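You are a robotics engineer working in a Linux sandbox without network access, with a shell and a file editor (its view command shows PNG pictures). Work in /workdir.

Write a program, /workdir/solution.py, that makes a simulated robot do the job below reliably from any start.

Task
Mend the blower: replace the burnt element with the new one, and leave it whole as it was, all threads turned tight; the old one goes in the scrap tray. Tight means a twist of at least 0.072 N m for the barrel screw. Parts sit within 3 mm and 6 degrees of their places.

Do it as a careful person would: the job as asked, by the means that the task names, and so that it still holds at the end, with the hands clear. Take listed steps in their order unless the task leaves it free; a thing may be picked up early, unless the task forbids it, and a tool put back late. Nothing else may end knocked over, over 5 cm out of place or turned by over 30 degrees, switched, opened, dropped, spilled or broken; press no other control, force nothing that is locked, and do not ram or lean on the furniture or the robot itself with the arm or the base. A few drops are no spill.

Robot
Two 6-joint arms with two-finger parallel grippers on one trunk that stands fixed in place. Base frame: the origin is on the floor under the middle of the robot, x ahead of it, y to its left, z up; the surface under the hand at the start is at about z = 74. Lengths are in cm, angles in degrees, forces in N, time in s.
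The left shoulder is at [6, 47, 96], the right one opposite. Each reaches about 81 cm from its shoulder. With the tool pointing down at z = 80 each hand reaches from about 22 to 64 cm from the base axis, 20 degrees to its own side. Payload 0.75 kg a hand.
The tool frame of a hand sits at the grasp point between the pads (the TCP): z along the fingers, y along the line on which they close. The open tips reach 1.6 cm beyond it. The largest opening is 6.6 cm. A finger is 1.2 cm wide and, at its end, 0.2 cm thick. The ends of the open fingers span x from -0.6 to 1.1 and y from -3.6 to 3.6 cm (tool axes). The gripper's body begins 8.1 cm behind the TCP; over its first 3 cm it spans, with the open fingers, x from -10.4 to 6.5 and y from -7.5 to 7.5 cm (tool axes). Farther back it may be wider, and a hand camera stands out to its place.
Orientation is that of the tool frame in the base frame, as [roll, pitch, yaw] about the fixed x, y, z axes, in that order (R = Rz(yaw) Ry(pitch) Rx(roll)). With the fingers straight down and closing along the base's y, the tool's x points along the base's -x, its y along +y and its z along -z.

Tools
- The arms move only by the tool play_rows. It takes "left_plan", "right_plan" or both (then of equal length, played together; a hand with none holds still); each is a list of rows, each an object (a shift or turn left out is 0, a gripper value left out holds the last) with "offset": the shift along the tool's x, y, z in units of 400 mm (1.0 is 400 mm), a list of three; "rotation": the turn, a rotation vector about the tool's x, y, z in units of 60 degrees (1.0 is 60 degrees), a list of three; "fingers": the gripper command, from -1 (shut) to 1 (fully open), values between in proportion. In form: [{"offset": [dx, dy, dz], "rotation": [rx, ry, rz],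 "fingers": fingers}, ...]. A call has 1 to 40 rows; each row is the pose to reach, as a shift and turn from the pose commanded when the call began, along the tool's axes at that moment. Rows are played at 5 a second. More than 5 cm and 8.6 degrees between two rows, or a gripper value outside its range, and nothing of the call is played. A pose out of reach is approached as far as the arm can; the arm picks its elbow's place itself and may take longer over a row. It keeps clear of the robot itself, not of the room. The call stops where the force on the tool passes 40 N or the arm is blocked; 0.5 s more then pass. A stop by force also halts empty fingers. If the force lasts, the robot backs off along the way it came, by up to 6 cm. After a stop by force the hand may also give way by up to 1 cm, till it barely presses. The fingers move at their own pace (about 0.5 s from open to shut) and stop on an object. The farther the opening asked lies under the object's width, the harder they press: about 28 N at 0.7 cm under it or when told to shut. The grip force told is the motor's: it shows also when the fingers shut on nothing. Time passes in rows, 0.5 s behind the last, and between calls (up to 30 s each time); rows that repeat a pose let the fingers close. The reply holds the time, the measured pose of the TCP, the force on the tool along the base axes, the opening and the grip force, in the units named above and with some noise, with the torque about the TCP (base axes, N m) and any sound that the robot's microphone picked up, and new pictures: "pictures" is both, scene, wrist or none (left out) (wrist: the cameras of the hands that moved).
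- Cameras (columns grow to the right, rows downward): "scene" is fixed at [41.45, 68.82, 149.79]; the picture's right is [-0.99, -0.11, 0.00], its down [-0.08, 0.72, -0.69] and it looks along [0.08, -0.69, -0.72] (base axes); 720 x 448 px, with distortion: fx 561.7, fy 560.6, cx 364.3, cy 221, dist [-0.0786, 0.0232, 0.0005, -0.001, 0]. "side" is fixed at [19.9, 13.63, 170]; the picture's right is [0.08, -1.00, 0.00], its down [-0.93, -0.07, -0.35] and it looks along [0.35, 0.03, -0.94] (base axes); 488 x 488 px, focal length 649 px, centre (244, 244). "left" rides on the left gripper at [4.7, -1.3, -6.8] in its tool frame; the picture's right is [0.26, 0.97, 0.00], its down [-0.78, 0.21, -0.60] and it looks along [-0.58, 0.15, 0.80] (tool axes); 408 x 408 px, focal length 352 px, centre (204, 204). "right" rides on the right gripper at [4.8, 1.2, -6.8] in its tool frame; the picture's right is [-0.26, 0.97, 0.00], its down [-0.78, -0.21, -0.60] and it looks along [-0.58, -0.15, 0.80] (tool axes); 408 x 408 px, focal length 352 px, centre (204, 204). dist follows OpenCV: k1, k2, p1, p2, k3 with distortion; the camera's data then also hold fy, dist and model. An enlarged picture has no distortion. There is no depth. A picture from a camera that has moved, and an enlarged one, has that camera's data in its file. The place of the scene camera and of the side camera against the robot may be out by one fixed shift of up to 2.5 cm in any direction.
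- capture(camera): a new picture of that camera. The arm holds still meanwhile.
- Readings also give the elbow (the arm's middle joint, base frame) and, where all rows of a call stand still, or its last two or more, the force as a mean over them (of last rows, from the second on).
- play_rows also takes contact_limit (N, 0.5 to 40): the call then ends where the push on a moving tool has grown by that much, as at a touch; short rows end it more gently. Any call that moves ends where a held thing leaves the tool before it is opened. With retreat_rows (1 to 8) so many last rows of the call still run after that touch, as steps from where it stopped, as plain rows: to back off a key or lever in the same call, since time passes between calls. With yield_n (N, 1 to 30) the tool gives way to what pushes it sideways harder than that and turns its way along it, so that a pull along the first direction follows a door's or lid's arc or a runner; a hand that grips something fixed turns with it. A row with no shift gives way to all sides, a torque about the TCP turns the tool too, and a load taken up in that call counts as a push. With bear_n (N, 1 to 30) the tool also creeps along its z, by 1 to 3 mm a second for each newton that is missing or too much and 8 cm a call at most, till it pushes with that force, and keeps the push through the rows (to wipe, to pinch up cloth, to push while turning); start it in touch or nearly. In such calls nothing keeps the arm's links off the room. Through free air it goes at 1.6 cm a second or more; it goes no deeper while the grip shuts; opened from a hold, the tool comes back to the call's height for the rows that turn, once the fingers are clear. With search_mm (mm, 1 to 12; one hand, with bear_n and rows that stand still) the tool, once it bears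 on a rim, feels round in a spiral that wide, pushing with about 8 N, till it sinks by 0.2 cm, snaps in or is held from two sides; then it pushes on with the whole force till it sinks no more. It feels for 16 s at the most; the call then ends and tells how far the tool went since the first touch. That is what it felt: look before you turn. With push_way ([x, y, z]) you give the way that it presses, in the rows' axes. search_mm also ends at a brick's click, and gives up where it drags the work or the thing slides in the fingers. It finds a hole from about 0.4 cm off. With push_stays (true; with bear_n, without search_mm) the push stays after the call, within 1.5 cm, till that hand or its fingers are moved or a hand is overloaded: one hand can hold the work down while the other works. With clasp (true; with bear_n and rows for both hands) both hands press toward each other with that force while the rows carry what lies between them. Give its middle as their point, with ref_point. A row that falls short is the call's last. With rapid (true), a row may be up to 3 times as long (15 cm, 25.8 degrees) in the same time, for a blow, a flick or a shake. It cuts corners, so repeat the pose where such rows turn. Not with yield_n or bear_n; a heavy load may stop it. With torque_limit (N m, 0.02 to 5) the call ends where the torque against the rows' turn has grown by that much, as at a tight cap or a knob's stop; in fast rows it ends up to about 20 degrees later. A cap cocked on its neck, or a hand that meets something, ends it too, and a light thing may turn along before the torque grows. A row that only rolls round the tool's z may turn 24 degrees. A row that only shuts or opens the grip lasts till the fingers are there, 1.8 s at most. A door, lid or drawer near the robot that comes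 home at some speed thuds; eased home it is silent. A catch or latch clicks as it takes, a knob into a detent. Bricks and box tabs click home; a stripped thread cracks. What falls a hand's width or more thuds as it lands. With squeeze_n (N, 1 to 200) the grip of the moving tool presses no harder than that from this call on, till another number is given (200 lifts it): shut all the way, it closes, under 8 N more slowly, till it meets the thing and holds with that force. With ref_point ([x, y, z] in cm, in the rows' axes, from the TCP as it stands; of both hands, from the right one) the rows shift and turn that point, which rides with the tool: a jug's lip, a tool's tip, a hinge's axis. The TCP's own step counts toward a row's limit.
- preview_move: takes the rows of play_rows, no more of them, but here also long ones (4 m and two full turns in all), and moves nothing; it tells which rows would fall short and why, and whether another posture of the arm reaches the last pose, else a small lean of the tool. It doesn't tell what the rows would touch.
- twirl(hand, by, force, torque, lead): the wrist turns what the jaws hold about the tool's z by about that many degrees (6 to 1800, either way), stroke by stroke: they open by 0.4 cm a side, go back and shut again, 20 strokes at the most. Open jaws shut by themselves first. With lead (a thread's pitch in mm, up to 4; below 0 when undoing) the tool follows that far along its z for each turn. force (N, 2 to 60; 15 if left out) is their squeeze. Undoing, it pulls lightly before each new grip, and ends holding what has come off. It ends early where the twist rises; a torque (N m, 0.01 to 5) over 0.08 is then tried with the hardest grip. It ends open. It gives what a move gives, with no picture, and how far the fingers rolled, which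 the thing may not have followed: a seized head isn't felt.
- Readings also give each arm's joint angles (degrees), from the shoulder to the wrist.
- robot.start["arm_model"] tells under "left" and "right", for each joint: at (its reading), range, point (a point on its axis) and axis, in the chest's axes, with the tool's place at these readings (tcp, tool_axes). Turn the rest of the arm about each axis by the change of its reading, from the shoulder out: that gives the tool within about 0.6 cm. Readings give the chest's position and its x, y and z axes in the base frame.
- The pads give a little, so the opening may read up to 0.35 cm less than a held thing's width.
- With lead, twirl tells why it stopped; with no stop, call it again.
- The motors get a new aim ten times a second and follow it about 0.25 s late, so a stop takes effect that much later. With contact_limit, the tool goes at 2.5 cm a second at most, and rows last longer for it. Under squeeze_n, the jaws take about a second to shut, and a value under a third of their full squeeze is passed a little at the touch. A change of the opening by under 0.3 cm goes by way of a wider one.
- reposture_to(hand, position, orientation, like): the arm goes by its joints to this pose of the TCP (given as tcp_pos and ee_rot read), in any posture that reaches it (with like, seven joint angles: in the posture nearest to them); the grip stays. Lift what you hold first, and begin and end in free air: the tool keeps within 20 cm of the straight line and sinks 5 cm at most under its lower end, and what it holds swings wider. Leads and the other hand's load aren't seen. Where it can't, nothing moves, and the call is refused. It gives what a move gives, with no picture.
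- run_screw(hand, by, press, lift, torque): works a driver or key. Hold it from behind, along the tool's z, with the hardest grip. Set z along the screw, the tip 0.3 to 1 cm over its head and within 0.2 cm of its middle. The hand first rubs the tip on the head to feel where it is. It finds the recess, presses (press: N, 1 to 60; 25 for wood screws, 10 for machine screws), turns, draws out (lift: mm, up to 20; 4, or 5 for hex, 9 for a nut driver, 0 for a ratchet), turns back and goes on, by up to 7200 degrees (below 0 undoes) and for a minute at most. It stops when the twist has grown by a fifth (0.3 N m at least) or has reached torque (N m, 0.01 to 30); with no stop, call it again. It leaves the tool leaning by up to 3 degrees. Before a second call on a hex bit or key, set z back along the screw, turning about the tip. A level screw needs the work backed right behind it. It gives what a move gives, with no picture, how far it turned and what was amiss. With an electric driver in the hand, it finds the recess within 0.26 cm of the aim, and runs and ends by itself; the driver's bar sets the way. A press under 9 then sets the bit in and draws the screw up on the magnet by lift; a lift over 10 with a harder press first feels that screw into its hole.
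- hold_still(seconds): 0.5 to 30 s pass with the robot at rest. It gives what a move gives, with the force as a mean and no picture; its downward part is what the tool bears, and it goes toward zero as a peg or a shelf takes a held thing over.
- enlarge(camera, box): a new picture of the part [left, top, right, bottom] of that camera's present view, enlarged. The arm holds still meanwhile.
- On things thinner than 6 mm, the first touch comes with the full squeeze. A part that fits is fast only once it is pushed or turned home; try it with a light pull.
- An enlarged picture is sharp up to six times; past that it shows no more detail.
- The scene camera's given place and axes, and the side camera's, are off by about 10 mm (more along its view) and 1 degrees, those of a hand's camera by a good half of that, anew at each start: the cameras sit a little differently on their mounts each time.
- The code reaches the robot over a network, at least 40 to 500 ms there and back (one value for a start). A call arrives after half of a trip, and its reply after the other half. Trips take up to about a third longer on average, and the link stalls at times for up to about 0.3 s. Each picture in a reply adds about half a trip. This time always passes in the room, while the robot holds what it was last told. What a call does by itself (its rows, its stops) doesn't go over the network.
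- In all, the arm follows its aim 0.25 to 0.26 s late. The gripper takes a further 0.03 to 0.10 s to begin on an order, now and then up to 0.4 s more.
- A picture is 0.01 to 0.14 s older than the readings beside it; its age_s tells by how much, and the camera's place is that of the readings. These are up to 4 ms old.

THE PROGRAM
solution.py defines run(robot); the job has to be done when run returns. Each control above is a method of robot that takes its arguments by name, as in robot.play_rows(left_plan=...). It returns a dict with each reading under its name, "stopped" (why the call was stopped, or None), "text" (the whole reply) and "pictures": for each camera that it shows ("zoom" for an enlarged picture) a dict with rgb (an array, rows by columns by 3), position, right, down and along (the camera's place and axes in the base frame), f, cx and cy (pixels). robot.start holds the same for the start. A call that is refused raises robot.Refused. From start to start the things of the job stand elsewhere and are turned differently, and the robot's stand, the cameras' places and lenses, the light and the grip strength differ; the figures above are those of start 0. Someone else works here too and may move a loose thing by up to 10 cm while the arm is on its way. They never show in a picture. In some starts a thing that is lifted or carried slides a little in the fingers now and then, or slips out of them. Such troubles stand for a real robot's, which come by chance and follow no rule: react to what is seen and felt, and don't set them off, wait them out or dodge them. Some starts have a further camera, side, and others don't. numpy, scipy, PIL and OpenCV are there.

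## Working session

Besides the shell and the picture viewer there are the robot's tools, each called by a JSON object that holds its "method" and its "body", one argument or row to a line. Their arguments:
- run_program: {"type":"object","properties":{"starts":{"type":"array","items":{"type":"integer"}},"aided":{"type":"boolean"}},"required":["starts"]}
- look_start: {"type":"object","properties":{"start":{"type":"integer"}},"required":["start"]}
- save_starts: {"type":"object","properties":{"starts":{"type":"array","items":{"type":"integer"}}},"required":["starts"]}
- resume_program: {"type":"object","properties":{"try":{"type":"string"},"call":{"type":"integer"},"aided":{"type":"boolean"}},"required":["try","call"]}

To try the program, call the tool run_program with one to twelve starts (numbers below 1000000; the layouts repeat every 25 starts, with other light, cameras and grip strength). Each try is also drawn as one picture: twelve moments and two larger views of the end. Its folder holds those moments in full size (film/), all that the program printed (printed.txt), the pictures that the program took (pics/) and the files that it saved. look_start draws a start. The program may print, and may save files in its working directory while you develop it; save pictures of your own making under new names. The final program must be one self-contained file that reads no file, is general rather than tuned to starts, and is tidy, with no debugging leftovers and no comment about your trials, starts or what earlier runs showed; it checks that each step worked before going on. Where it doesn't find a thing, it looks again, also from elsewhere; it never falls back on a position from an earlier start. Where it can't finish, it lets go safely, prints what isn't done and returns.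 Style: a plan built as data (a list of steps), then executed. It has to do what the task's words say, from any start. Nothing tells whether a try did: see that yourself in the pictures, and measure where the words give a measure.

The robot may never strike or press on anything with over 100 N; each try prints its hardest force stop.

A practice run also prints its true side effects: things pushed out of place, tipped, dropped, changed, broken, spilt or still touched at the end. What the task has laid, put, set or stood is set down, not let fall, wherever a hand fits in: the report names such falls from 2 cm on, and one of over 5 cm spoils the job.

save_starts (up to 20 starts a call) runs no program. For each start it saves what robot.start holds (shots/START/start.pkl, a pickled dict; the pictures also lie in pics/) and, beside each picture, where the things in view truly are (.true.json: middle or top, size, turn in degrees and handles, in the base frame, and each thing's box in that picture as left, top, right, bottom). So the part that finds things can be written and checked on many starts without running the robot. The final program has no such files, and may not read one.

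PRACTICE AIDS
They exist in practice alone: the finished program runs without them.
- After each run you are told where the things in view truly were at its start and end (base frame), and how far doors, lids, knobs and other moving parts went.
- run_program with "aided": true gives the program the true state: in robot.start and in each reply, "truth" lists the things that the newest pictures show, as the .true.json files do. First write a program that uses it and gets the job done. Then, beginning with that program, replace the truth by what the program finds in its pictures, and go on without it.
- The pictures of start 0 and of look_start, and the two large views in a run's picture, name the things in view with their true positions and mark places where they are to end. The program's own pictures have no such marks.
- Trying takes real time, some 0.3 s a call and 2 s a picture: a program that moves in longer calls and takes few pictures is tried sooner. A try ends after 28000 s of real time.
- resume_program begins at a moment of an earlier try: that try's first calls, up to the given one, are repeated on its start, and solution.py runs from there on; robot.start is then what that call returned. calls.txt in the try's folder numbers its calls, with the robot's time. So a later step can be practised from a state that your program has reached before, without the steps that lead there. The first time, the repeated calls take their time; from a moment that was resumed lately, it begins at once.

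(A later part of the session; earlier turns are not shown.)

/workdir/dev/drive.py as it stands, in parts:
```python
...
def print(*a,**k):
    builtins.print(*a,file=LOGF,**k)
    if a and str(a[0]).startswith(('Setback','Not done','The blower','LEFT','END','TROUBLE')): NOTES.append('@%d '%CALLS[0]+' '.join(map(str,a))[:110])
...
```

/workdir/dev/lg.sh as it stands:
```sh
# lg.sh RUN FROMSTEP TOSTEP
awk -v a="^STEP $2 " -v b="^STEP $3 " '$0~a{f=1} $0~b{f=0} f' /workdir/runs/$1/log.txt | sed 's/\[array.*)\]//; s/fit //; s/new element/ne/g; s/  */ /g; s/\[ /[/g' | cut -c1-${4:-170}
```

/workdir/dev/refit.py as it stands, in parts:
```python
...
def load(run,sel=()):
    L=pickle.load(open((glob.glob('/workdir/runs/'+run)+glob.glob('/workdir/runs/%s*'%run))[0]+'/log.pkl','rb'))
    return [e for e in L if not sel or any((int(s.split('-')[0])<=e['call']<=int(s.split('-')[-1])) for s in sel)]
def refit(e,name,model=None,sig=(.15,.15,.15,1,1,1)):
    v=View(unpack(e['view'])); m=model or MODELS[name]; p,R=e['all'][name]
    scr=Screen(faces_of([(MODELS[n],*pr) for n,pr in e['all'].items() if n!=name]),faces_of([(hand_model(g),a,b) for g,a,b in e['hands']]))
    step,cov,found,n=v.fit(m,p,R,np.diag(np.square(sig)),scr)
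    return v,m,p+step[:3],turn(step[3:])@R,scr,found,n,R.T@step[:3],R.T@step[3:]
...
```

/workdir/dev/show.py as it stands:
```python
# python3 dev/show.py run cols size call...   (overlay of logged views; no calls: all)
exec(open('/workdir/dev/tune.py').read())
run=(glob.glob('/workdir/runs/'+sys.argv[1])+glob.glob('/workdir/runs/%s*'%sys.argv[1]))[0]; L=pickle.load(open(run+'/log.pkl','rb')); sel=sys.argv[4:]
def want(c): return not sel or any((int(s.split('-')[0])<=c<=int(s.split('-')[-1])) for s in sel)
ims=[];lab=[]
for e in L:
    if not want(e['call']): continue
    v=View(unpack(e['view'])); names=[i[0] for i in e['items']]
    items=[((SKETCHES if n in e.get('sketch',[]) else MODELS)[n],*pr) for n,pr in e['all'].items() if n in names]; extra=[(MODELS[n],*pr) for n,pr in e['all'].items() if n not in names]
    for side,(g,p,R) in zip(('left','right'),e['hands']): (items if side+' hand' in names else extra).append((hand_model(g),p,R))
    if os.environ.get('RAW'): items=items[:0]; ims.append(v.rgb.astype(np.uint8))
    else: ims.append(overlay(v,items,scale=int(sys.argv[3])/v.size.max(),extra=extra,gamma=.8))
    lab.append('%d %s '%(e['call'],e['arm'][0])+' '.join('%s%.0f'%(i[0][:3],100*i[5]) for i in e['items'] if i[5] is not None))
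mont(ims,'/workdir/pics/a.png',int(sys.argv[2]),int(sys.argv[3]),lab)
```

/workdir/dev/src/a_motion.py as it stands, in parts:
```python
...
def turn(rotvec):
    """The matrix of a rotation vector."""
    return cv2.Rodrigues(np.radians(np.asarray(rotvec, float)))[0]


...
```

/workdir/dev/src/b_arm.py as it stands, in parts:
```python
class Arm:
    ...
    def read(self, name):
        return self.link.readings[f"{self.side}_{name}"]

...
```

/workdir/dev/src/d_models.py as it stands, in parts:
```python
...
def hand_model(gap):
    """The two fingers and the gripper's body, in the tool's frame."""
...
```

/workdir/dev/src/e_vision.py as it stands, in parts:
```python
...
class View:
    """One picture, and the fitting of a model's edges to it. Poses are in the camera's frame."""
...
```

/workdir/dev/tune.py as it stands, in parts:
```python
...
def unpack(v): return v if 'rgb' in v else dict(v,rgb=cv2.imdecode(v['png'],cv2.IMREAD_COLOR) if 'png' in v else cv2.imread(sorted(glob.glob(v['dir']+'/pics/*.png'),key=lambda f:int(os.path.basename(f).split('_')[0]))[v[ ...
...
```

View /workdir/pics/a.png

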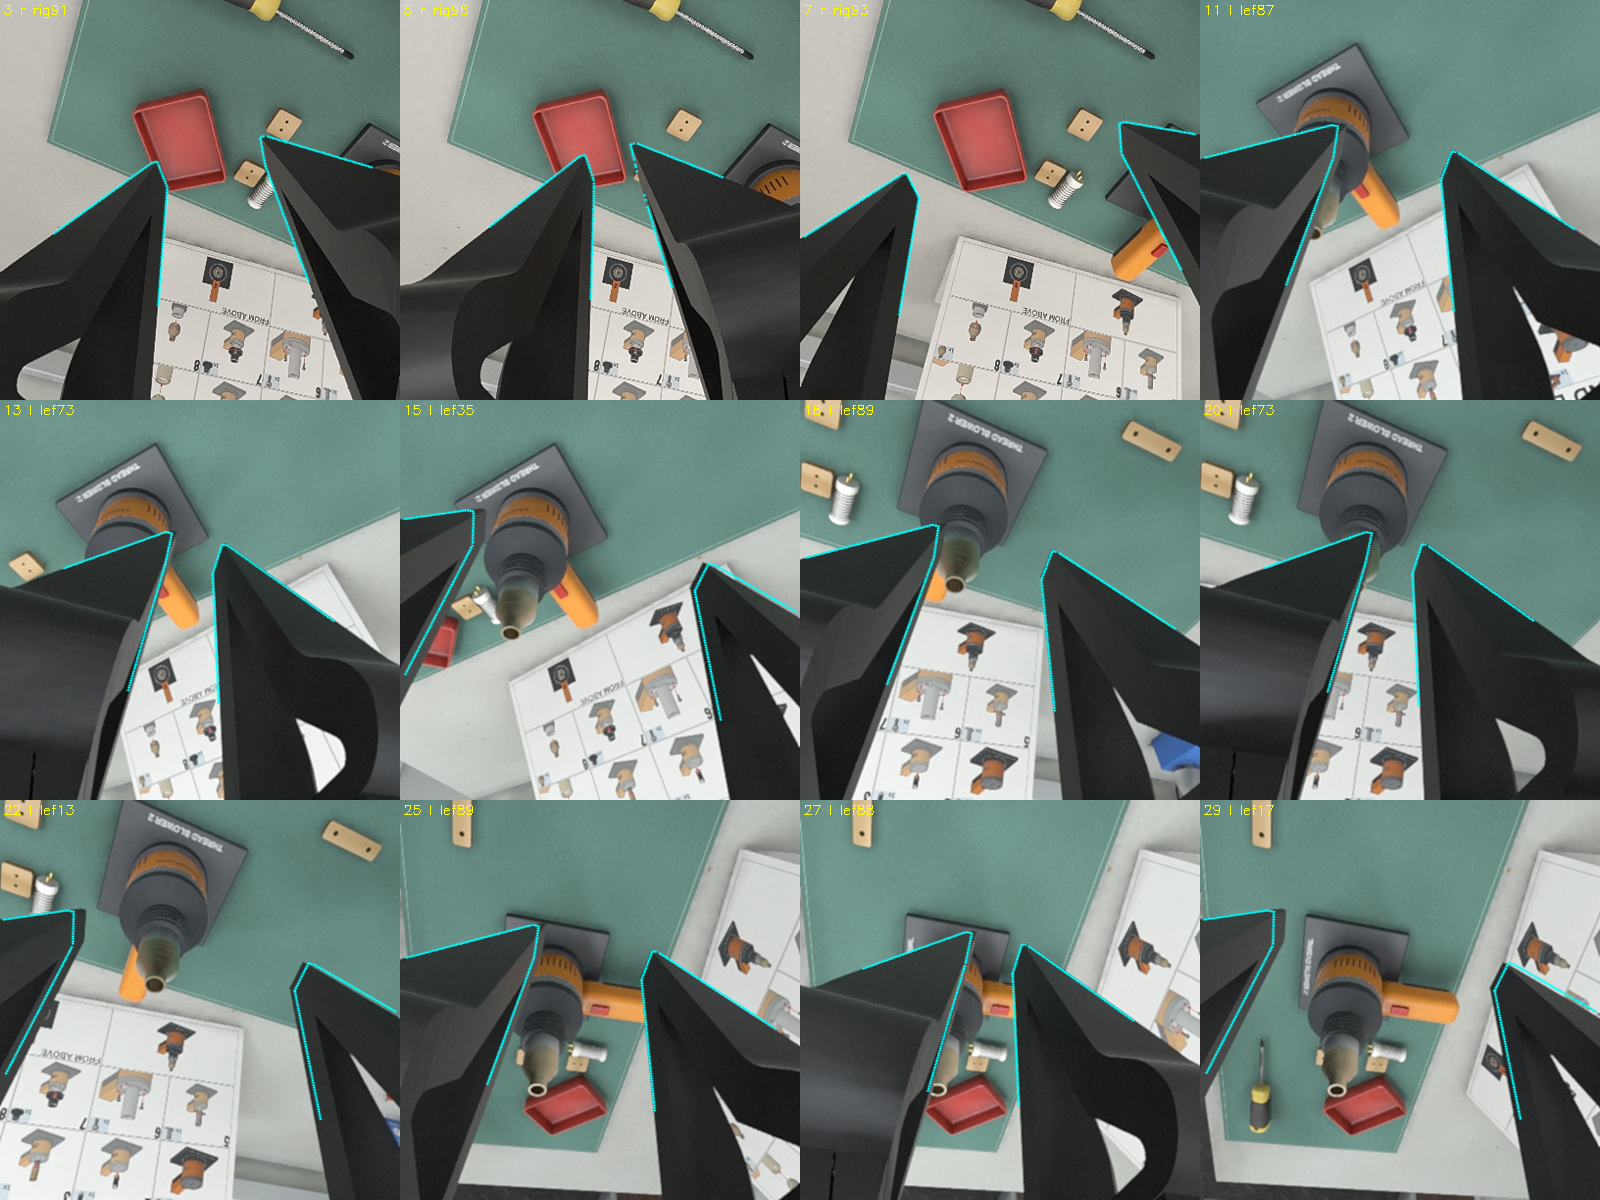

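```bash
cd /workdir; cat > dev/t_mount.py <<'E'
exec(open('/workdir/dev/refit.py').read().split("if __name__")[0])
for run in sys.argv[1:]:
    print(run)
    for e in load(run,['0-30']):
        for n,p0,R0,p,R,f in e['items']:
            if 'hand' in n:
                v=View(unpack(e['view']))
                spread=np.diag(vec(.35,.35,.8,2,2,2)**2)
                st,cov,found,cnt=v.fit(hand_model(e['gap']),p,R,spread,NO_SCREEN)
                print(e['call'],n,e['gap'],'f %.2f'%f,'prior eye',-R0.T@p0,'post eye',-R.T@p,'| free %.2f'%found,-(turn(st[3:])@R).T@(p+st[:3]),np.sqrt(np.diag(cov)),'f',round(v.f),v.centre)
E
python3 dev/t_mount.py 079_start105 079_start117 079_start100 079_start103 079_start111 079_start123
```

```text
079_start105
3 right hand 3.2 f 0.91 prior eye [ 4.8   1.24 -6.81] post eye [ 5.51  1.16 -7.66] | free 0.92 [ 5.49  1.26 -7.65] [0.01 0.01 0.03 0.19 0.41 0.15] f 352 [203.5 203.5]
5 right hand 1.41 f 0.96 prior eye [ 5.51  1.16 -7.66] post eye [ 5.53  1.18 -7.68] | free 0.96 [ 5.56  1.2  -7.77] [0.01 0.02 0.07 0.2  0.79 0.45] f 352 [203.5 203.5]
7 right hand 6.59 f 0.93 prior eye [ 5.52  1.18 -7.68] post eye [ 5.5   1.18 -7.64] | free 0.94 [ 5.49  1.19 -7.63] [0.01 0.01 0.01 0.21 0.26 0.06] f 352 [203.5 203.5]
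11 left hand 3.2 f 0.87 prior eye [ 4.75 -1.24 -6.7 ] post eye [ 4.91 -0.98 -6.96] | free 0.87 [ 4.92 -0.87 -6.99] [0.01 0.01 0.03 0.2  0.39 0.12] f 352 [203.5 203.5]
13 left hand 1.41 f 0.73 prior eye [ 4.91 -0.98 -6.96] post eye [ 4.88 -1.06 -6.95] | free 0.94 [ 5.1  -1.25 -7.55] [0.01 0.02 0.08 0.2  0.75 0.38] f 352 [203.5 203.5]
15 left hand 6.59 f 0.35 prior eye [ 4.89 -1.04 -6.95] post eye [ 4.91 -1.14 -6.96] | free 0.97 [ 5.1  -1.38 -7.63] [0.01 0.01 0.01 0.22 0.25 0.06] f 352 [203.5 203.5]
18 left hand 3.2 f 0.89 prior eye [ 4.89 -1.04 -6.95] post eye [ 4.92 -0.98 -6.97] | free 0.98 [ 5.11 -1.37 -7.64] [0.01 0.01 0.03 0.18 0.35 0.12] f 352 [203.5 203.5]
20 left hand 1.41 f 0.73 prior eye [ 4.91 -1.   -6.97] post eye [ 4.89 -1.04 -6.96] | free 0.96 [ 5.13 -1.26 -7.63] [0.01 0.02 0.07 0.21 0.75 0.38] f 352 [203.5 203.5]
22 left hand 6.59 f 0.13 prior eye [ 4.9  -1.02 -6.96] post eye [ 4.9  -1.03 -6.96] | free 0.98 [ 5.11 -1.38 -7.63] [0.01 0.01 0.01 0.21 0.24 0.06] f 352 [203.5 203.5]
25 left hand 3.2 f 0.89 prior eye [ 4.9  -1.02 -6.96] post eye [ 4.92 -0.99 -6.97] | free 0.90 [ 4.93 -0.89 -7.  ] [0.01 0.01 0.03 0.18 0.38 0.12] f 352 [203.5 203.5]
27 left hand 1.41 f 0.88 prior eye [ 4.91 -1.01 -6.97] post eye [ 4.9  -1.04 -6.97] | free 0.92 [ 5.01 -1.01 -7.21] [0.01 0.02 0.07 0.19 0.73 0.35] f 352 [203.5 203.5]
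29 left hand 6.59 f 0.17 prior eye [ 4.91 -1.02 -6.97] post eye [ 4.9  -1.03 -6.96] | free 0.99 [ 5.11 -1.39 -7.63] [0.01 0.01 0.01 0.21 0.24 0.06] f 352 [203.5 203.5]
079_start117
3 right hand 3.21 f 0.98 prior eye [ 4.66  1.25 -6.79] post eye [ 5.16  0.98 -7.33] | free 0.98 [ 5.16  1.01 -7.33] [0.01 0.01 0.03 0.17 0.37 0.12] f 352 [203.5 203.5]
5 right hand 1.41 f 0.97 prior eye [ 5.16  0.98 -7.33] post eye [ 5.17  0.98 -7.35] | free 0.96 [ 5.2   1.   -7.42] [0.01 0.02 0.07 0.2  0.72 0.37] f 352 [203.5 203.5]
7 right hand 6.6 f 0.90 prior eye [ 5.17  0.98 -7.34] post eye [ 5.16  0.96 -7.32] | free 0.92 [ 5.17  0.98 -7.3 ] [0.01 0.01 0.01 0.24 0.27 0.06] f 352 [203.5 203.5]
11 left hand 3.21 f 0.91 prior eye [ 4.75 -1.28 -6.67] post eye [ 4.68 -0.98 -6.68] | free 0.92 [ 4.7  -0.88 -6.7 ] [0.01 0.01 0.03 0.19 0.36 0.11] f 352 [203.5 203.5]
13 left hand 1.41 f 0.83 prior eye [ 4.68 -0.98 -6.68] post eye [ 4.66 -1.07 -6.68] | free 0.88 [ 4.79 -1.06 -6.97] [0.01 0.02 0.07 0.19 0.72 0.33] f 352 [203.5 203.5]
15 left hand 6.6 f 0.32 prior eye [ 4.68 -1.05 -6.68] post eye [ 4.69 -1.15 -6.69] | free 0.98 [ 4.87 -1.35 -7.3 ] [0.01 0.01 0.01 0.23 0.23 0.06] f 352 [203.5 203.5]
18 left hand 3.18 f 0.92 prior eye [ 4.68 -1.05 -6.68] post eye [ 4.68 -1.01 -6.66] | free 0.92 [ 4.68 -0.88 -6.66] [0.01 0.01 0.03 0.18 0.35 0.1 ] f 352 [203.5 203.5]
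20 left hand 1.38 f 0.79 prior eye [ 4.68 -1.02 -6.67] post eye [ 4.66 -1.07 -6.66] | free 0.86 [ 4.84 -1.27 -7.24] [0.01 0.02 0.07 0.2  0.74 0.34] f 352 [203.5 203.5]
22 left hand 6.6 f 0.14 prior eye [ 4.67 -1.04 -6.67] post eye [ 4.66 -1.05 -6.66] | free 1.00 [ 4.85 -1.34 -7.28] [0.01 0.01 0.01 0.22 0.22 0.06] f 352 [203.5 203.5]
25 left hand 3.21 f 0.92 prior eye [ 4.67 -1.04 -6.67] post eye [ 4.69 -1.   -6.68] | free 1.00 [ 4.88 -1.36 -7.34] [0.01 0.01 0.03 0.17 0.32 0.1 ] f 352 [203.5 203.5]
27 left hand 1.41 f 0.79 prior eye [ 4.68 -1.02 -6.67] post eye [ 4.67 -1.06 -6.67] | free 0.88 [ 4.83 -1.1  -7.07] [0.01 0.02 0.08 0.21 0.75 0.33] f 352 [203.5 203.5]
29 left hand 6.54 f 0.13 prior eye [ 4.68 -1.04 -6.67] post eye [ 4.67 -1.04 -6.67] | free 0.92 [ 4.85 -1.34 -7.26] [0.01 0.01 0.01 0.24 0.25 0.07] f 352 [203.5 203.5]
079_start100
3 right hand 3.19 f 0.99 prior eye [ 4.76  1.17 -6.78] post eye [ 4.42  0.98 -6.65] | free 0.99 [ 4.41  1.   -6.65] [0.01 0.01 0.02 0.17 0.28 0.09] f 352 [203.5 203.5]
5 right hand 1.41 f 0.97 prior eye [ 4.42  0.98 -6.65] post eye [ 4.43  0.98 -6.68] | free 0.98 [ 4.44  1.07 -6.76] [0.01 0.02 0.06 0.17 0.54 0.23] f 352 [203.5 203.5]
7 right hand 6.61 f 0.97 prior eye [ 4.42  0.98 -6.67] post eye [ 4.43  0.97 -6.69] | free 0.97 [ 4.44  0.98 -6.68] [0.01 0.01 0.01 0.24 0.23 0.06] f 352 [203.5 203.5]
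11 left hand 3.19 f 0.95 prior eye [ 4.78 -1.24 -6.64] post eye [ 4.99 -1.57 -6.82] | free 0.96 [ 4.99 -1.61 -6.81] [0.01 0.01 0.03 0.17 0.38 0.13] f 352 [203.5 203.5]
13 left hand 1.41 f 0.94 prior eye [ 5.   -1.57 -6.82] post eye [ 5.01 -1.59 -6.83] | free 0.94 [ 5.02 -1.6  -6.85] [0.02 0.02 0.09 0.17 0.75 0.43] f 352 [203.5 203.5]
15 left hand 6.61 f 1.00 prior eye [ 5.   -1.59 -6.83] post eye [ 5.01 -1.59 -6.85] | free 1.00 [ 5.01 -1.6  -6.85] [0.01 0.01 0.01 0.22 0.23 0.07] f 352 [203.5 203.5]
079_start103
3 right hand 3.19 f 0.54 prior eye [ 4.98  1.34 -6.64] post eye [ 3.32  1.02 -6.48] | free 0.99 [ 3.31  1.06 -6.21] [0.   0.01 0.02 0.18 0.19 0.07] f 352 [203.5 203.5]
5 right hand 1.41 f 0.97 prior eye [ 3.32  1.02 -6.48] post eye [ 3.38  1.08 -6.35] | free 0.98 [ 3.35  1.09 -6.33] [0.   0.02 0.05 0.15 0.27 0.09] f 352 [203.5 203.5]
7 right hand 6.6 f 0.98 prior eye [ 3.35  1.08 -6.34] post eye [ 3.33  1.07 -6.22] | free 0.98 [ 3.35  1.08 -6.19] [0.01 0.01 0.01 0.24 0.2  0.06] f 352 [203.5 203.5]
10 right hand 3.19 f 0.98 prior eye [ 3.33  1.07 -6.24] post eye [ 3.33  1.07 -6.22] | free 0.98 [ 3.31  1.06 -6.21] [0.   0.01 0.02 0.18 0.2  0.07] f 352 [203.5 203.5]
12 right hand 1.41 f 0.99 prior eye [ 3.33  1.07 -6.23] post eye [ 3.34  1.07 -6.25] | free 0.99 [ 3.35  1.08 -6.33] [0.   0.02 0.05 0.15 0.27 0.09] f 352 [203.5 203.5]
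14 right hand 6.56 f 0.94 prior eye [ 3.33  1.07 -6.24] post eye [ 3.33  1.07 -6.22] | free 0.94 [ 3.35  1.07 -6.2 ] [0.01 0.01 0.01 0.29 0.22 0.06] f 352 [203.5 203.5]
18 left hand 3.19 f 0.97 prior eye [ 4.74 -1.26 -6.69] post eye [ 3.91 -1.1  -6.18] | free 0.96 [ 3.91 -1.12 -6.18] [0.01 0.01 0.02 0.18 0.26 0.08] f 352 [203.5 203.5]
20 left hand 1.41 f 0.95 prior eye [ 3.91 -1.1  -6.18] post eye [ 3.92 -1.11 -6.2 ] | free 0.95 [ 3.95 -1.15 -6.28] [0.01 0.02 0.05 0.16 0.44 0.17] f 352 [203.5 203.5]
22 left hand 6.58 f 0.99 prior eye [ 3.92 -1.11 -6.2 ] post eye [ 3.92 -1.11 -6.2 ] | free 0.99 [ 3.93 -1.12 -6.19] [0.01 0.01 0.01 0.24 0.2  0.06] f 352 [203.5 203.5]
079_start111
3 right hand 3.2 f 1.00 prior eye [ 4.8   1.19 -6.8 ] post eye [ 4.66  1.57 -7.51] | free 1.00 [ 4.67  1.56 -7.51] [0.01 0.01 0.03 0.17 0.3  0.09] f 352 [203.5 203.5]
5 right hand 1.4 f 0.96 prior eye [ 4.65  1.57 -7.51] post eye [ 4.66  1.57 -7.5 ] | free 0.96 [ 4.65  1.58 -7.46] [0.01 0.02 0.08 0.18 0.66 0.26] f 352 [203.5 203.5]
7 right hand 6.6 f 0.98 prior eye [ 4.66  1.57 -7.5 ] post eye [ 4.66  1.56 -7.49] | free 0.97 [ 4.67  1.56 -7.48] [0.01 0.01 0.01 0.21 0.22 0.07] f 352 [203.5 203.5]
11 left hand 3.2 f 0.96 prior eye [ 4.79 -1.2  -6.63] post eye [ 4.55 -0.96 -6.2 ] | free 0.96 [ 4.53 -1.01 -6.2 ] [0.01 0.01 0.02 0.18 0.32 0.11] f 352 [203.5 203.5]
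13 left hand 1.4 f 0.87 prior eye [ 4.54 -0.96 -6.21] post eye [ 4.55 -0.95 -6.21] | free 0.91 [ 4.27 -0.42 -5.39] [0.01 0.01 0.06 0.21 0.78 0.41] f 352 [203.5 203.5]
15 left hand 6.6 f 0.98 prior eye [ 4.55 -0.96 -6.21] post eye [ 4.54 -0.97 -6.2 ] | free 0.98 [ 4.54 -1.01 -6.19] [0.01 0.01 0.01 0.27 0.25 0.06] f 352 [203.5 203.5]
079_start123
3 right hand 3.2 f 0.97 prior eye [ 4.71  1.33 -6.8 ] post eye [ 5.06  1.53 -6.5 ] | free 0.97 [ 5.05  1.57 -6.49] [0.01 0.01 0.03 0.18 0.4  0.14] f 352 [203.5 203.5]
5 right hand 1.4 f 0.99 prior eye [ 5.06  1.53 -6.5 ] post eye [ 5.06  1.54 -6.49] | free 0.99 [ 5.02  1.55 -6.4 ] [0.01 0.01 0.07 0.17 0.6  0.35] f 352 [203.5 203.5]
7 right hand 6.58 f 0.96 prior eye [ 5.06  1.55 -6.49] post eye [ 5.06  1.54 -6.48] | free 0.96 [ 5.06  1.55 -6.47] [0.01 0.01 0.01 0.23 0.24 0.07] f 352 [203.5 203.5]
11 left hand 3.2 f 0.99 prior eye [ 4.75 -1.31 -6.64] post eye [ 3.94 -1.3  -6.49] | free 0.99 [ 3.95 -1.31 -6.48] [0.01 0.01 0.02 0.17 0.25 0.08] f 352 [203.5 203.5]
13 left hand 1.4 f 0.83 prior eye [ 3.94 -1.3  -6.49] post eye [ 3.94 -1.31 -6.47] | free 0.83 [ 3.9  -1.33 -6.34] [0.01 0.02 0.08 0.17 0.51 0.18] f 352 [203.5 203.5]
15 left hand 6.58 f 1.00 prior eye [ 3.94 -1.31 -6.47] post eye [ 3.95 -1.3  -6.48] | free 1.00 [ 3.97 -1.3  -6.46] [0.01 0.01 0.01 0.21 0.19 0.06] f 352 [203.5 203.5]
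```

```bash
cd /workdir; sh dev/lg.sh 079_start103 15 99 200 | head -70; echo ======; sh dev/lg.sh 079_start123 9 99 200 | head -60
```

```text
STEP 15 put_on ne call 613 t 863.2 real 1035
 > 613 pick_lying ne
 > 613 find_pins ne
 grip left [0.75 1. 0. 0. 2.95 1.6 ] depth 1.00 lean 0 leeway 0.50 at [-0.53 9.83 1.17] -42 cpu 3.1
 shut 633 left ne gap [2.16] h 0.76 off [0. -0.06 0.61] axis [-1. 0.01 0.01]
 > 635 lay_handily ne
 > 646 pick_lying ne
 > 646 find_pins ne
 grip right [0.75 1. 0. 0. 3.75 1.6 ] depth 1.06 lean 0 leeway 0.50 at [-5.98 -22.1 1.19] -60 cpu 2.9
 shut 662 right ne gap [2.16] h 0.72 off [0. -0.01 0.66] axis [-1. -0. 0.]
 > 664 hand_over ne
 shut 687 left ne gap [2.18] h 3.96 off [0.07 -0.01 -0. ] axis [-0. 0. -1.]
 > 692 sight_pins ne
 pins 698 roll -78.5 -> -98.4 [0.91, 0.97, 0.36, 0.44]
 at put_on:198 > sight_pins:111 > sight_pins:320 call 698
Setback in 'put on ne': the ne does not show its pins
STEP - recover call 698 t 1005.4 real 1209
 > 703 check_blower
STEP 15 put_on ne call 705 t 1021.3 real 1222
 > 705 sight_pins ne
 pins 711 roll -98.4 -> -73.8 [0.98, 0.48, 0.57, 0.5]
 at put_on:198 > sight_pins:111 > sight_pins:320 call 711
Setback in 'put on ne': the ne does not show its pins
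STEP - recover call 711 t 1033.5 real 1241
 > 716 check_blower
STEP 15 put_on ne call 718 t 1050.3 real 1258
 > 718 sight_pins ne
 pins 721 roll -73.8 -> -73.8 [] [0.92, 0.87, 0.52, 0.54, 0.47, 0.42, 0.57, 0.22, 0.52, 0.54, 0.57, 0.57, 0.36, 0.48, 0.55, 0.58, 0.56, 0.3, 0.42, 0.53, 0.62, 0.54, 0.33, 0.51, 0.56, 0.54, 0.53, 0.25,
 at put_on:198 > sight_pins:111 > sight_pins:310 > offer:290 > regard:87 call 721
Setback in 'put on ne': the ne does not show in the jaws
STEP - recover call 721 t 1056.8 real 1300
 > 725 check_blower
STEP 15 put_on ne call 727 t 1086.8 real 1322
 > 727 sight_pins ne
 pins 730 roll -73.8 -> -73.8 [] [0.92, 0.87, 0.51, 0.42, 0.4, 0.57, 0.49, 0.3, 0.42, 0.39, 0.36, 0.55, 0.33, 0.38, 0.34, 0.54, 0.37, 0.27, 0.51, 0.44, 0.56, 0.42, 0.25, 0.56, 0.47, 0.41, 0.57, 0.26, 
 at put_on:198 > sight_pins:111 > sight_pins:310 > offer:290 > regard:87 call 730
Setback in 'put on ne': the ne does not show in the jaws
STEP - recover call 730 t 1093.3 real 1354
 > 734 check_blower
STEP 15 put_on ne call 736 t 1120.0 real 1374
 > 736 sight_pins ne
 pins 742 roll -73.8 -> -96.9 [0.95, 0.45, 0.51, 0.46]
 at put_on:198 > sight_pins:111 > sight_pins:320 call 742
Setback in 'put on ne': the ne does not show its pins
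STEP - recover call 742 t 1137.7 real 1448
 > 747 check_blower
STEP 15 put_on ne call 749 t 1154.0 real 1526
 > 749 sight_pins ne
 pins 755 roll -96.9 -> -88.9 [0.93, 0.43, 0.51, 0.41]
 at put_on:198 > sight_pins:111 > sight_pins:320 call 755
Setback in 'put on ne': the ne does not show its pins
STEP - recover call 755 t 1165.9 real 1597
 > 760 check_blower
STEP 15 put_on ne call 762 t 1182.5 real 1618
 > 762 sight_pins ne
 pins 768 roll -88.9 -> -73.7 [0.96, 0.5, 0.58, 0.54]
 at put_on:198 > sight_pins:111 > sight_pins:320 call 768
Setback in 'put on ne': the ne does not show its pins
STEP - recover call 768 t 1194.4 real 1637
 > 773 check_blower
STEP - put_away left call 775 t 1211.5 real 1649
 > 775 hand_over ne
 at put_away:352 > hand_over:335 > close_in:57 > look:330 call 780
Setback in 'put away left': the right camera does not show the ne
STEP - recover call 780 t 1224.0 real 1664
 > 785 check_blower
STEP - put_away left call 787 t 1239.2 real 1680
 > 787 hand_over ne
 at put_away:352 > hand_over:335 > close_in:57 > look:330 call 792
Setback in 'put away left': the right camera does not show the ne
======
STEP 9 undo 0 call 104 t 154.7 real 181
 > 104 pick_lying driver
 grip right [10.9 1. 0. 0. 4. 1.6] depth 1.23 lean 3 leeway 0.50 at [-11.52 -24.04 1.32] -90 cpu 1.7
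 shut 114 right driver gap [2.6] h 10.91 off [-0. 0.07 0.59] axis [-1. 0.01 -0. ]
 > 116 hand_over driver
 shut 136 left driver gap [2.24] h 12.96 off [0.03 0.02 0. ] axis [0. 0. -1.]
 sight 144 [-0.01 0. 13.11] d [-0.01 -0.03 0.03] roll -98 gap 2.24 [0.92, 0.98]
TOUCH [0.15 -0.14 -0.02] tip [-0.01 0. 13.09] d [0. -0. -0.02]
 stroke 163 n 9 0 -1 False M -0.03 q7 136 pre [0.19 0.18 0.56] sat [0.1 0.01 0.57] tip [0. 0.03 13.04] d [0.01 0.02 0. ] at [0.08 0. 0.57] blo98 boa0 bar99 [84.5]
at [0.22 -0.03 0.59] blo96 boa0 bar99 [84.5]
at [0.2 -0. 0.55] blo96 boa0 bar99 [84.5]
 stroke 182 n 17 0 -1 False M -0.01 q7 135 pre [0.16 0.1 0.64] sat [0.08 -0.07 0.64] tip [-0.05 0.05 13.03] d [-0.05 0.02 0. ] at [0.06 -0.02 0.64] blo99 boa0 bar100 [84.5]
 stroke 196 n 11 0 -1 False M 0.01 q7 135 pre [0.06 0.08 0.67] sat [-0.03 -0.08 0.68] tip [-0.1 0.04 13.02] d [-0.06 -0.01 -0. ] at [-0.02 -0.01 0.68] blo98 boa0 bar99 [84.6]
at [0.18 -0.05 0.67] blo95 boa0 bar100 [84.6]
at [0.2 -0.05 0.66] blo95 boa0 bar100 [84.6]
at [0.26 0.02 0.96] blo95 boa0 bar100 [84.6]
 stroke 218 n 20 0 -1 False M -0.02 q7 135 pre [0.2 0.07 0.44] at [0.1 -0.07 0.45] blo97 boa0 bar98 [84.6]
 sight 224 [-3.85 0.32 11.85] d [-3.76 0.28 -1.17] roll -161 gap 2.24 [0.43, 0.47, 0.46, 0.05, 0.15, 0.29, 0.11, 0.22, 0.05, 0.2, 0.28, 0.07, 0.53, 0.04, 0.16, 0.25, 0.06, 0.48, 0.04, 0.18, 0.24, 0.08
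 > 224 hand_over driver
 shut 240 right driver gap [2.39] h 10.99 off [0. 0. 0.33] axis [-1. -0. 0.]
 at undo:319 > drive:310 > bring_bit:244 > fetch:380 > hand_over:339 > regard:87 call 243
Setback in 'undo 0': the driver does not show in the jaws
STEP - recover call 243 t 370.0 real 496
 > 250 check_blower
STEP 9 undo 0 call 252 t 403.5 real 526
 > 252 hand_over driver
 at undo:319 > drive:290 > bring_bit:244 > fetch:374 > hand_over:326 > offer:290 > regard:87 call 256
Setback in 'undo 0': the driver does not show in the jaws
STEP - recover call 256 t 413.9 real 561
 > 260 check_blower
STEP 9 undo 0 call 262 t 443.6 real 582
 > 262 hand_over driver
 at undo:319 > drive:290 > bring_bit:244 > fetch:374 > hand_over:326 > offer:290 > regard:87 call 266
Setback in 'undo 0': the driver does not show in the jaws
STEP - recover call 266 t 454.2 real 615
 > 270 check_blower
STEP 9 undo 0 call 272 t 482.7 real 643
 > 272 hand_over driver
 at undo:319 > drive:290 > bring_bit:244 > fetch:374 > hand_over:326 > offer:290 > regard:87 call 276
Setback in 'undo 0': the driver does not show in the jaws
STEP - recover call 276 t 493.4 real 682
 > 280 check_blower
STEP 9 undo 0 call 282 t 521.7 real 704
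 > 282 hand_over driver
 at undo:319 > drive:290 > bring_bit:244 > fetch:374 > hand_over:326 > offer:290 > regard:87 call 286
Setback in 'undo 0': the driver does not show in the jaws
STEP - recover call 286 t 532.7 real 753
 > 290 check_blower
STEP 9 undo 0 call 292 t 560.8 real 774
 > 292 hand_over driver
 at undo:319 > drive:290 > bring_bit:244 > fetch:374 > hand_over:326 > offer:290 > regard:87 call 296
Setback in 'undo 0': the driver does not show in the jaws
STEP - recover call 296 t 571.4 real 815
 > 300 check_blower
STEP 9 undo 0 call 302 t 600.4 real 839
 > 302 hand_over driver
 at undo:319 > drive:290 > bring_bit:244 > fetch:374 > hand_over:326 > offer:290 > regard:87 call 306
Setback in 'undo 0': the driver does not show in the jaws
STEP - recover call 306 t 611.2 real 887
 > 310 check_blower
```

```bash
cd /workdir; sh dev/lg.sh 079_start111 21 99 200 | head -40; grep -n -B12 -A8 -m1 Setback runs/079_start111/log.txt | cut -c1-200; echo =====;  sh dev/lg.sh 079_start102 14 99 200 | head -20
```

```text
STEP 21 put_on guard call 1159 t 1623.2 real 2157
 > 1159 pick_standing guard
 at put_on:196 > fetch:370 > pick_standing:113 > grip_from_above:108 > close_in:57 > <lambda>:113 > check_on:191 > lose:177 call 1165
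Setback in 'put on guard': the guard is not where it was
STEP - recover call 1165 t 1630.1 real 2165
 > 1171 check_blower
STEP 21 put_on guard call 1173 t 1643.2 real 2174
 > 1173 locate guard
 > 1173 check_blower
 > 1176 seek guard
 > 1180 pick_standing guard
 at put_on:196 > fetch:370 > pick_standing:113 > grip_from_above:108 > close_in:57 > <lambda>:113 > check_on:191 > lose:177 call 1186
Setback in 'put on guard': the guard is not where it was
STEP - recover call 1186 t 1660.0 real 2189
 > 1192 check_blower
STEP 21 put_on guard call 1194 t 1673.1 real 2198
 > 1194 locate guard
 > 1194 check_blower
 > 1197 seek guard
 > 1201 pick_standing guard
 at put_on:196 > fetch:370 > pick_standing:113 > grip_from_above:108 > close_in:57 > <lambda>:113 > check_on:191 > lose:177 call 1207
Setback in 'put on guard': the guard is not where it was
STEP - recover call 1207 t 1690.7 real 2215
 > 1213 check_blower
STEP 21 put_on guard call 1215 t 1703.7 real 2223
 > 1215 locate guard
 > 1215 check_blower
 > 1218 seek guard
 > 1222 pick_standing guard
 at put_on:196 > fetch:370 > pick_standing:113 > grip_from_above:108 > close_in:57 > <lambda>:113 > check_on:191 > lose:177 call 1228
Setback in 'put on guard': the guard is not where it was
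STEP - recover call 1228 t 1721.0 real 2238
 > 1234 check_blower
STEP 21 put_on guard call 1236 t 1733.9 real 2247
 > 1236 locate guard
 > 1236 check_blower
 > 1239 seek guard
 > 1243 pick_standing guard
 at put_on:196 > fetch:370 > pick_standing:113 > grip_from_above:108 > close_in:57 > <lambda>:113 > check_on:191 > lose:177 call 1250
Setback in 'put on guard': the guard is not where it was
84-   shut 558 right burnt element gap [2.06] h 0.63 off [ 0.   -0.02  0.32] axis [-1.  0.  0.]
85-  > 575 seek burnt element
86-   = 579 blower err[0.09 0.04 0.1 ] tilt 0.1/0 yaw -0/-90.0; burnt element err[ 0.04 -0.07 -0.37] tilt 90.1/90 yaw 91/2.0
87-STEP 15 put_on new element call 579 t 811.8 real 1009
88-  > 579 pick_lying new element
89-  > 579 find_pins new element
90-   grip right [ 4.43  1.   15.   11.    2.95  0.55] depth 0.55 lean 19 leeway 0.50 at [  1.9  -15.7    1.27] -78 cpu 10.8
91-   shut 596 right new element gap [2.16] h 4.70 off [-0.25  0.06  0.92] axis [-0.97  0.   -0.26]
92-  > 598 lay_handily new element
93-  > 609 pick_lying new element
94-  > 609 find_pins new element
95-   at put_on:196 > fetch:370 > pick_lying:156 > find_pins:200 > check_on:191 > lose:177 call 614
96:Setback in 'put on new element': the new element is not where it was
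97-STEP - recover call 614 t 876.3 real 1088
98-  > 620 check_blower
99-STEP 15 put_on new element call 622 t 890.6 real 1098
100-  > 622 locate new element
101-  > 622 check_blower
102-  > 625 seek new element
103-  > 630 pick_lying new element
104-  > 630 find_pins new element
=====
STEP 14 scrap burnt element call 736 t 953.0 real 1286
 > 736 pull_off burnt element
 shut 749 left burnt element gap [2.15] h 3.96 off [-0.02 -0.01 -0. ] axis [0. 0. -1.]
 ~ call 750 ['heard: pop']
 gauge 754 burnt element [-0.11 -0. 1.16] [-0.38 -0.89 -0.1 ] blo100 boa100 bur93 F [1.6, -0.8, -5.8]
 > 756 hand_over burnt element
 shut 778 right burnt element gap [2.15] h 0.70 off [0. -0.06 0.38] axis [-1. 0. 0.]
 at scrap:107 > lay_down:244 call 785
Setback in 'scrap burnt element': there is no place to lay the burnt element
STEP - recover call 785 t 1011.0 real 1356
 > 789 check_blower
STEP 14 scrap burnt element call 791 t 1021.0 real 1368
 at scrap:107 > lay_down:244 call 794
Setback in 'scrap burnt element': there is no place to lay the burnt element
STEP - recover call 794 t 1026.9 real 1374
 > 798 check_blower
STEP 14 scrap burnt element call 800 t 1036.8 real 1383
 at scrap:107 > lay_down:244 call 803
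Setback in 'scrap burnt element': there is no place to lay the burnt element
STEP - recover call 803 t 1042.8 real 1405
```

```bash
cd /workdir; python3 dev/show.py 079_start103 4 400 690-742
```

```text
(no output)
```

View /workdir/pics/a.png

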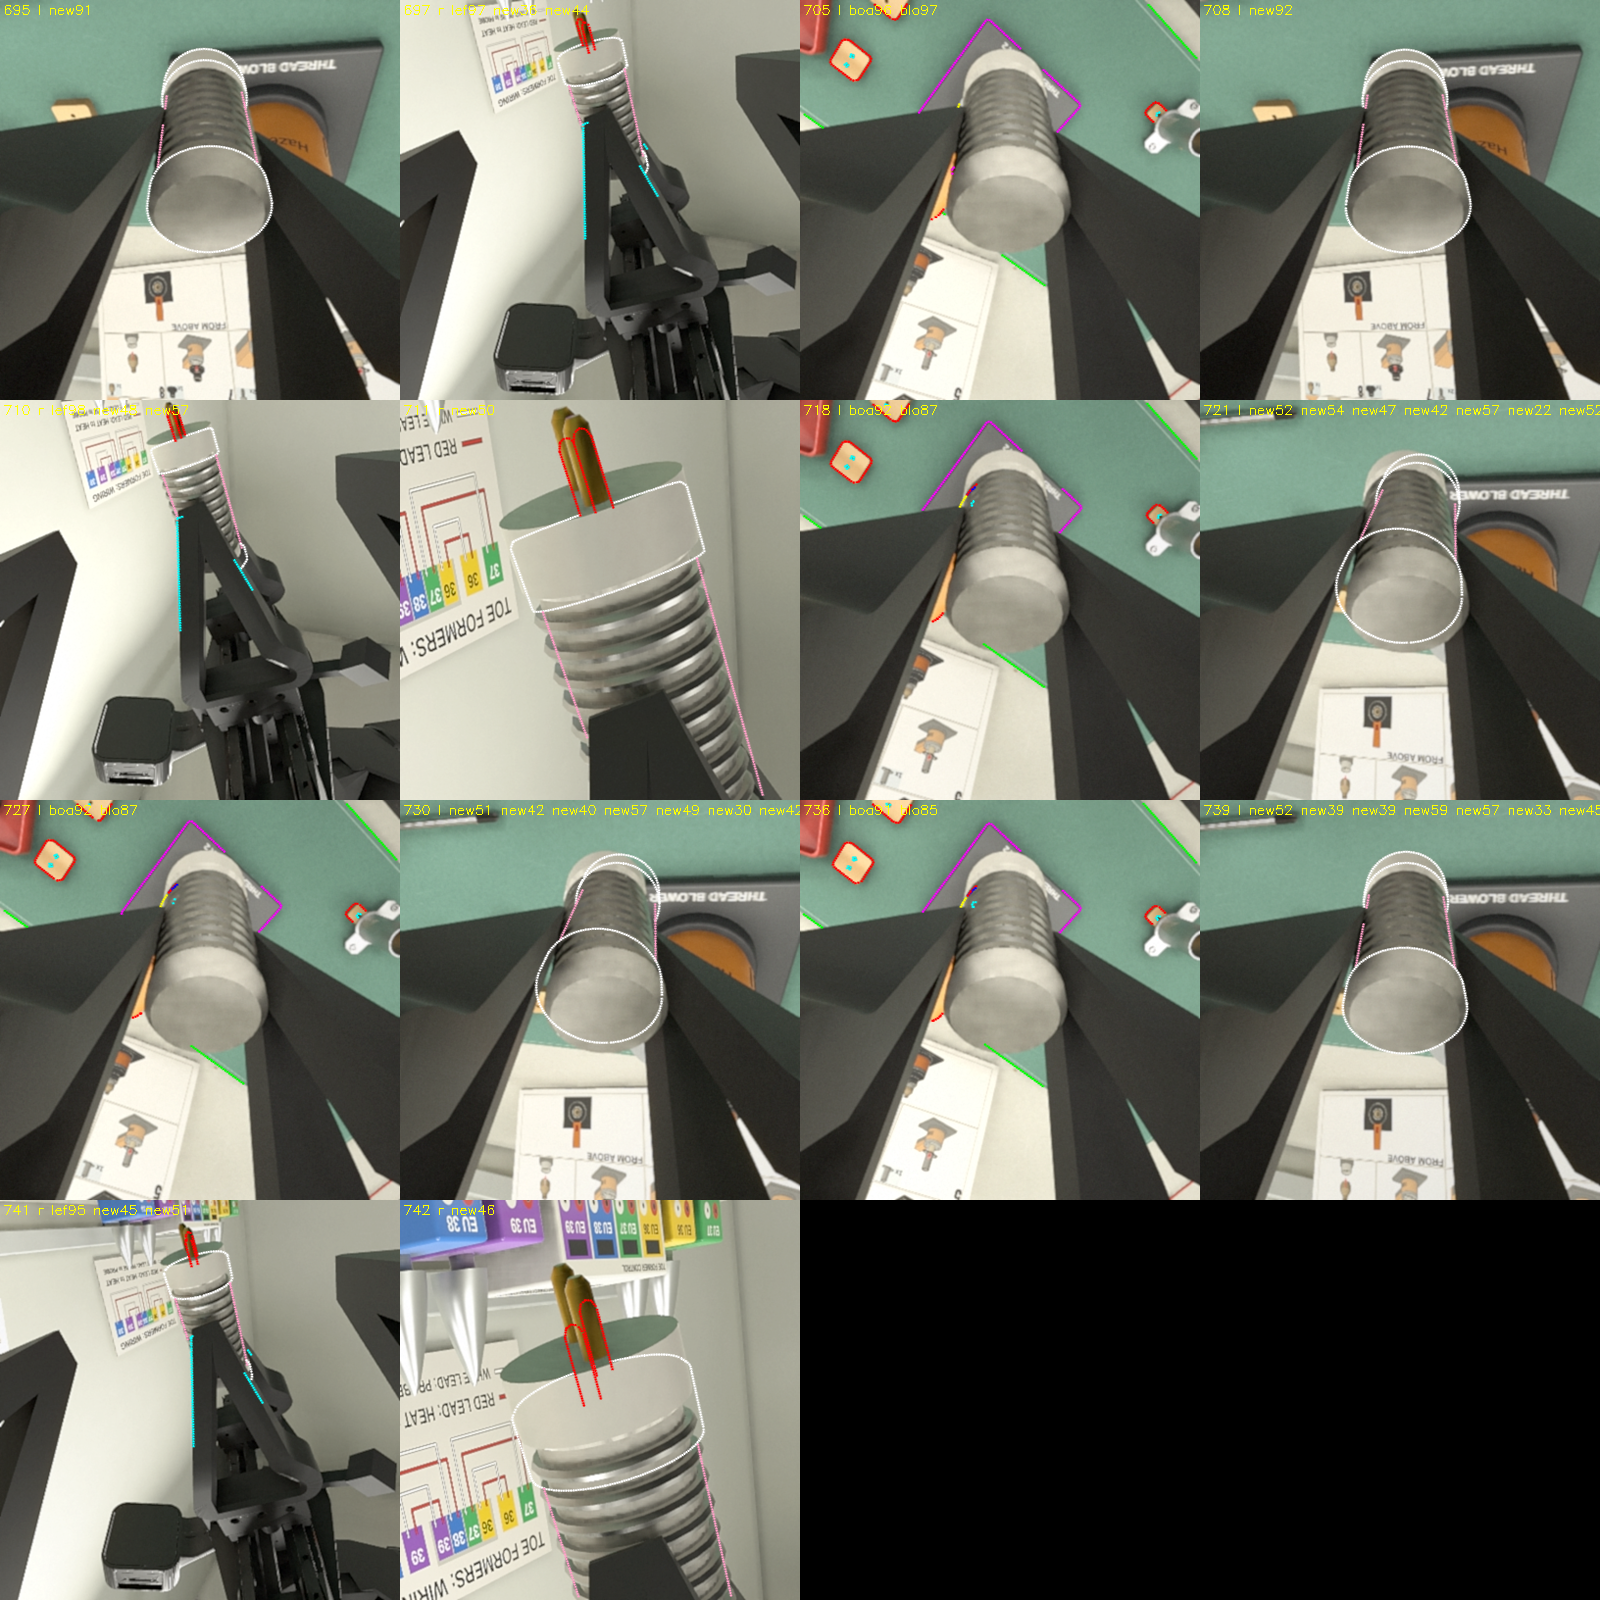

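```bash
cd /workdir; python3 dev/show.py 079_start123 4 400 196-257
```

```text
(no output)
```

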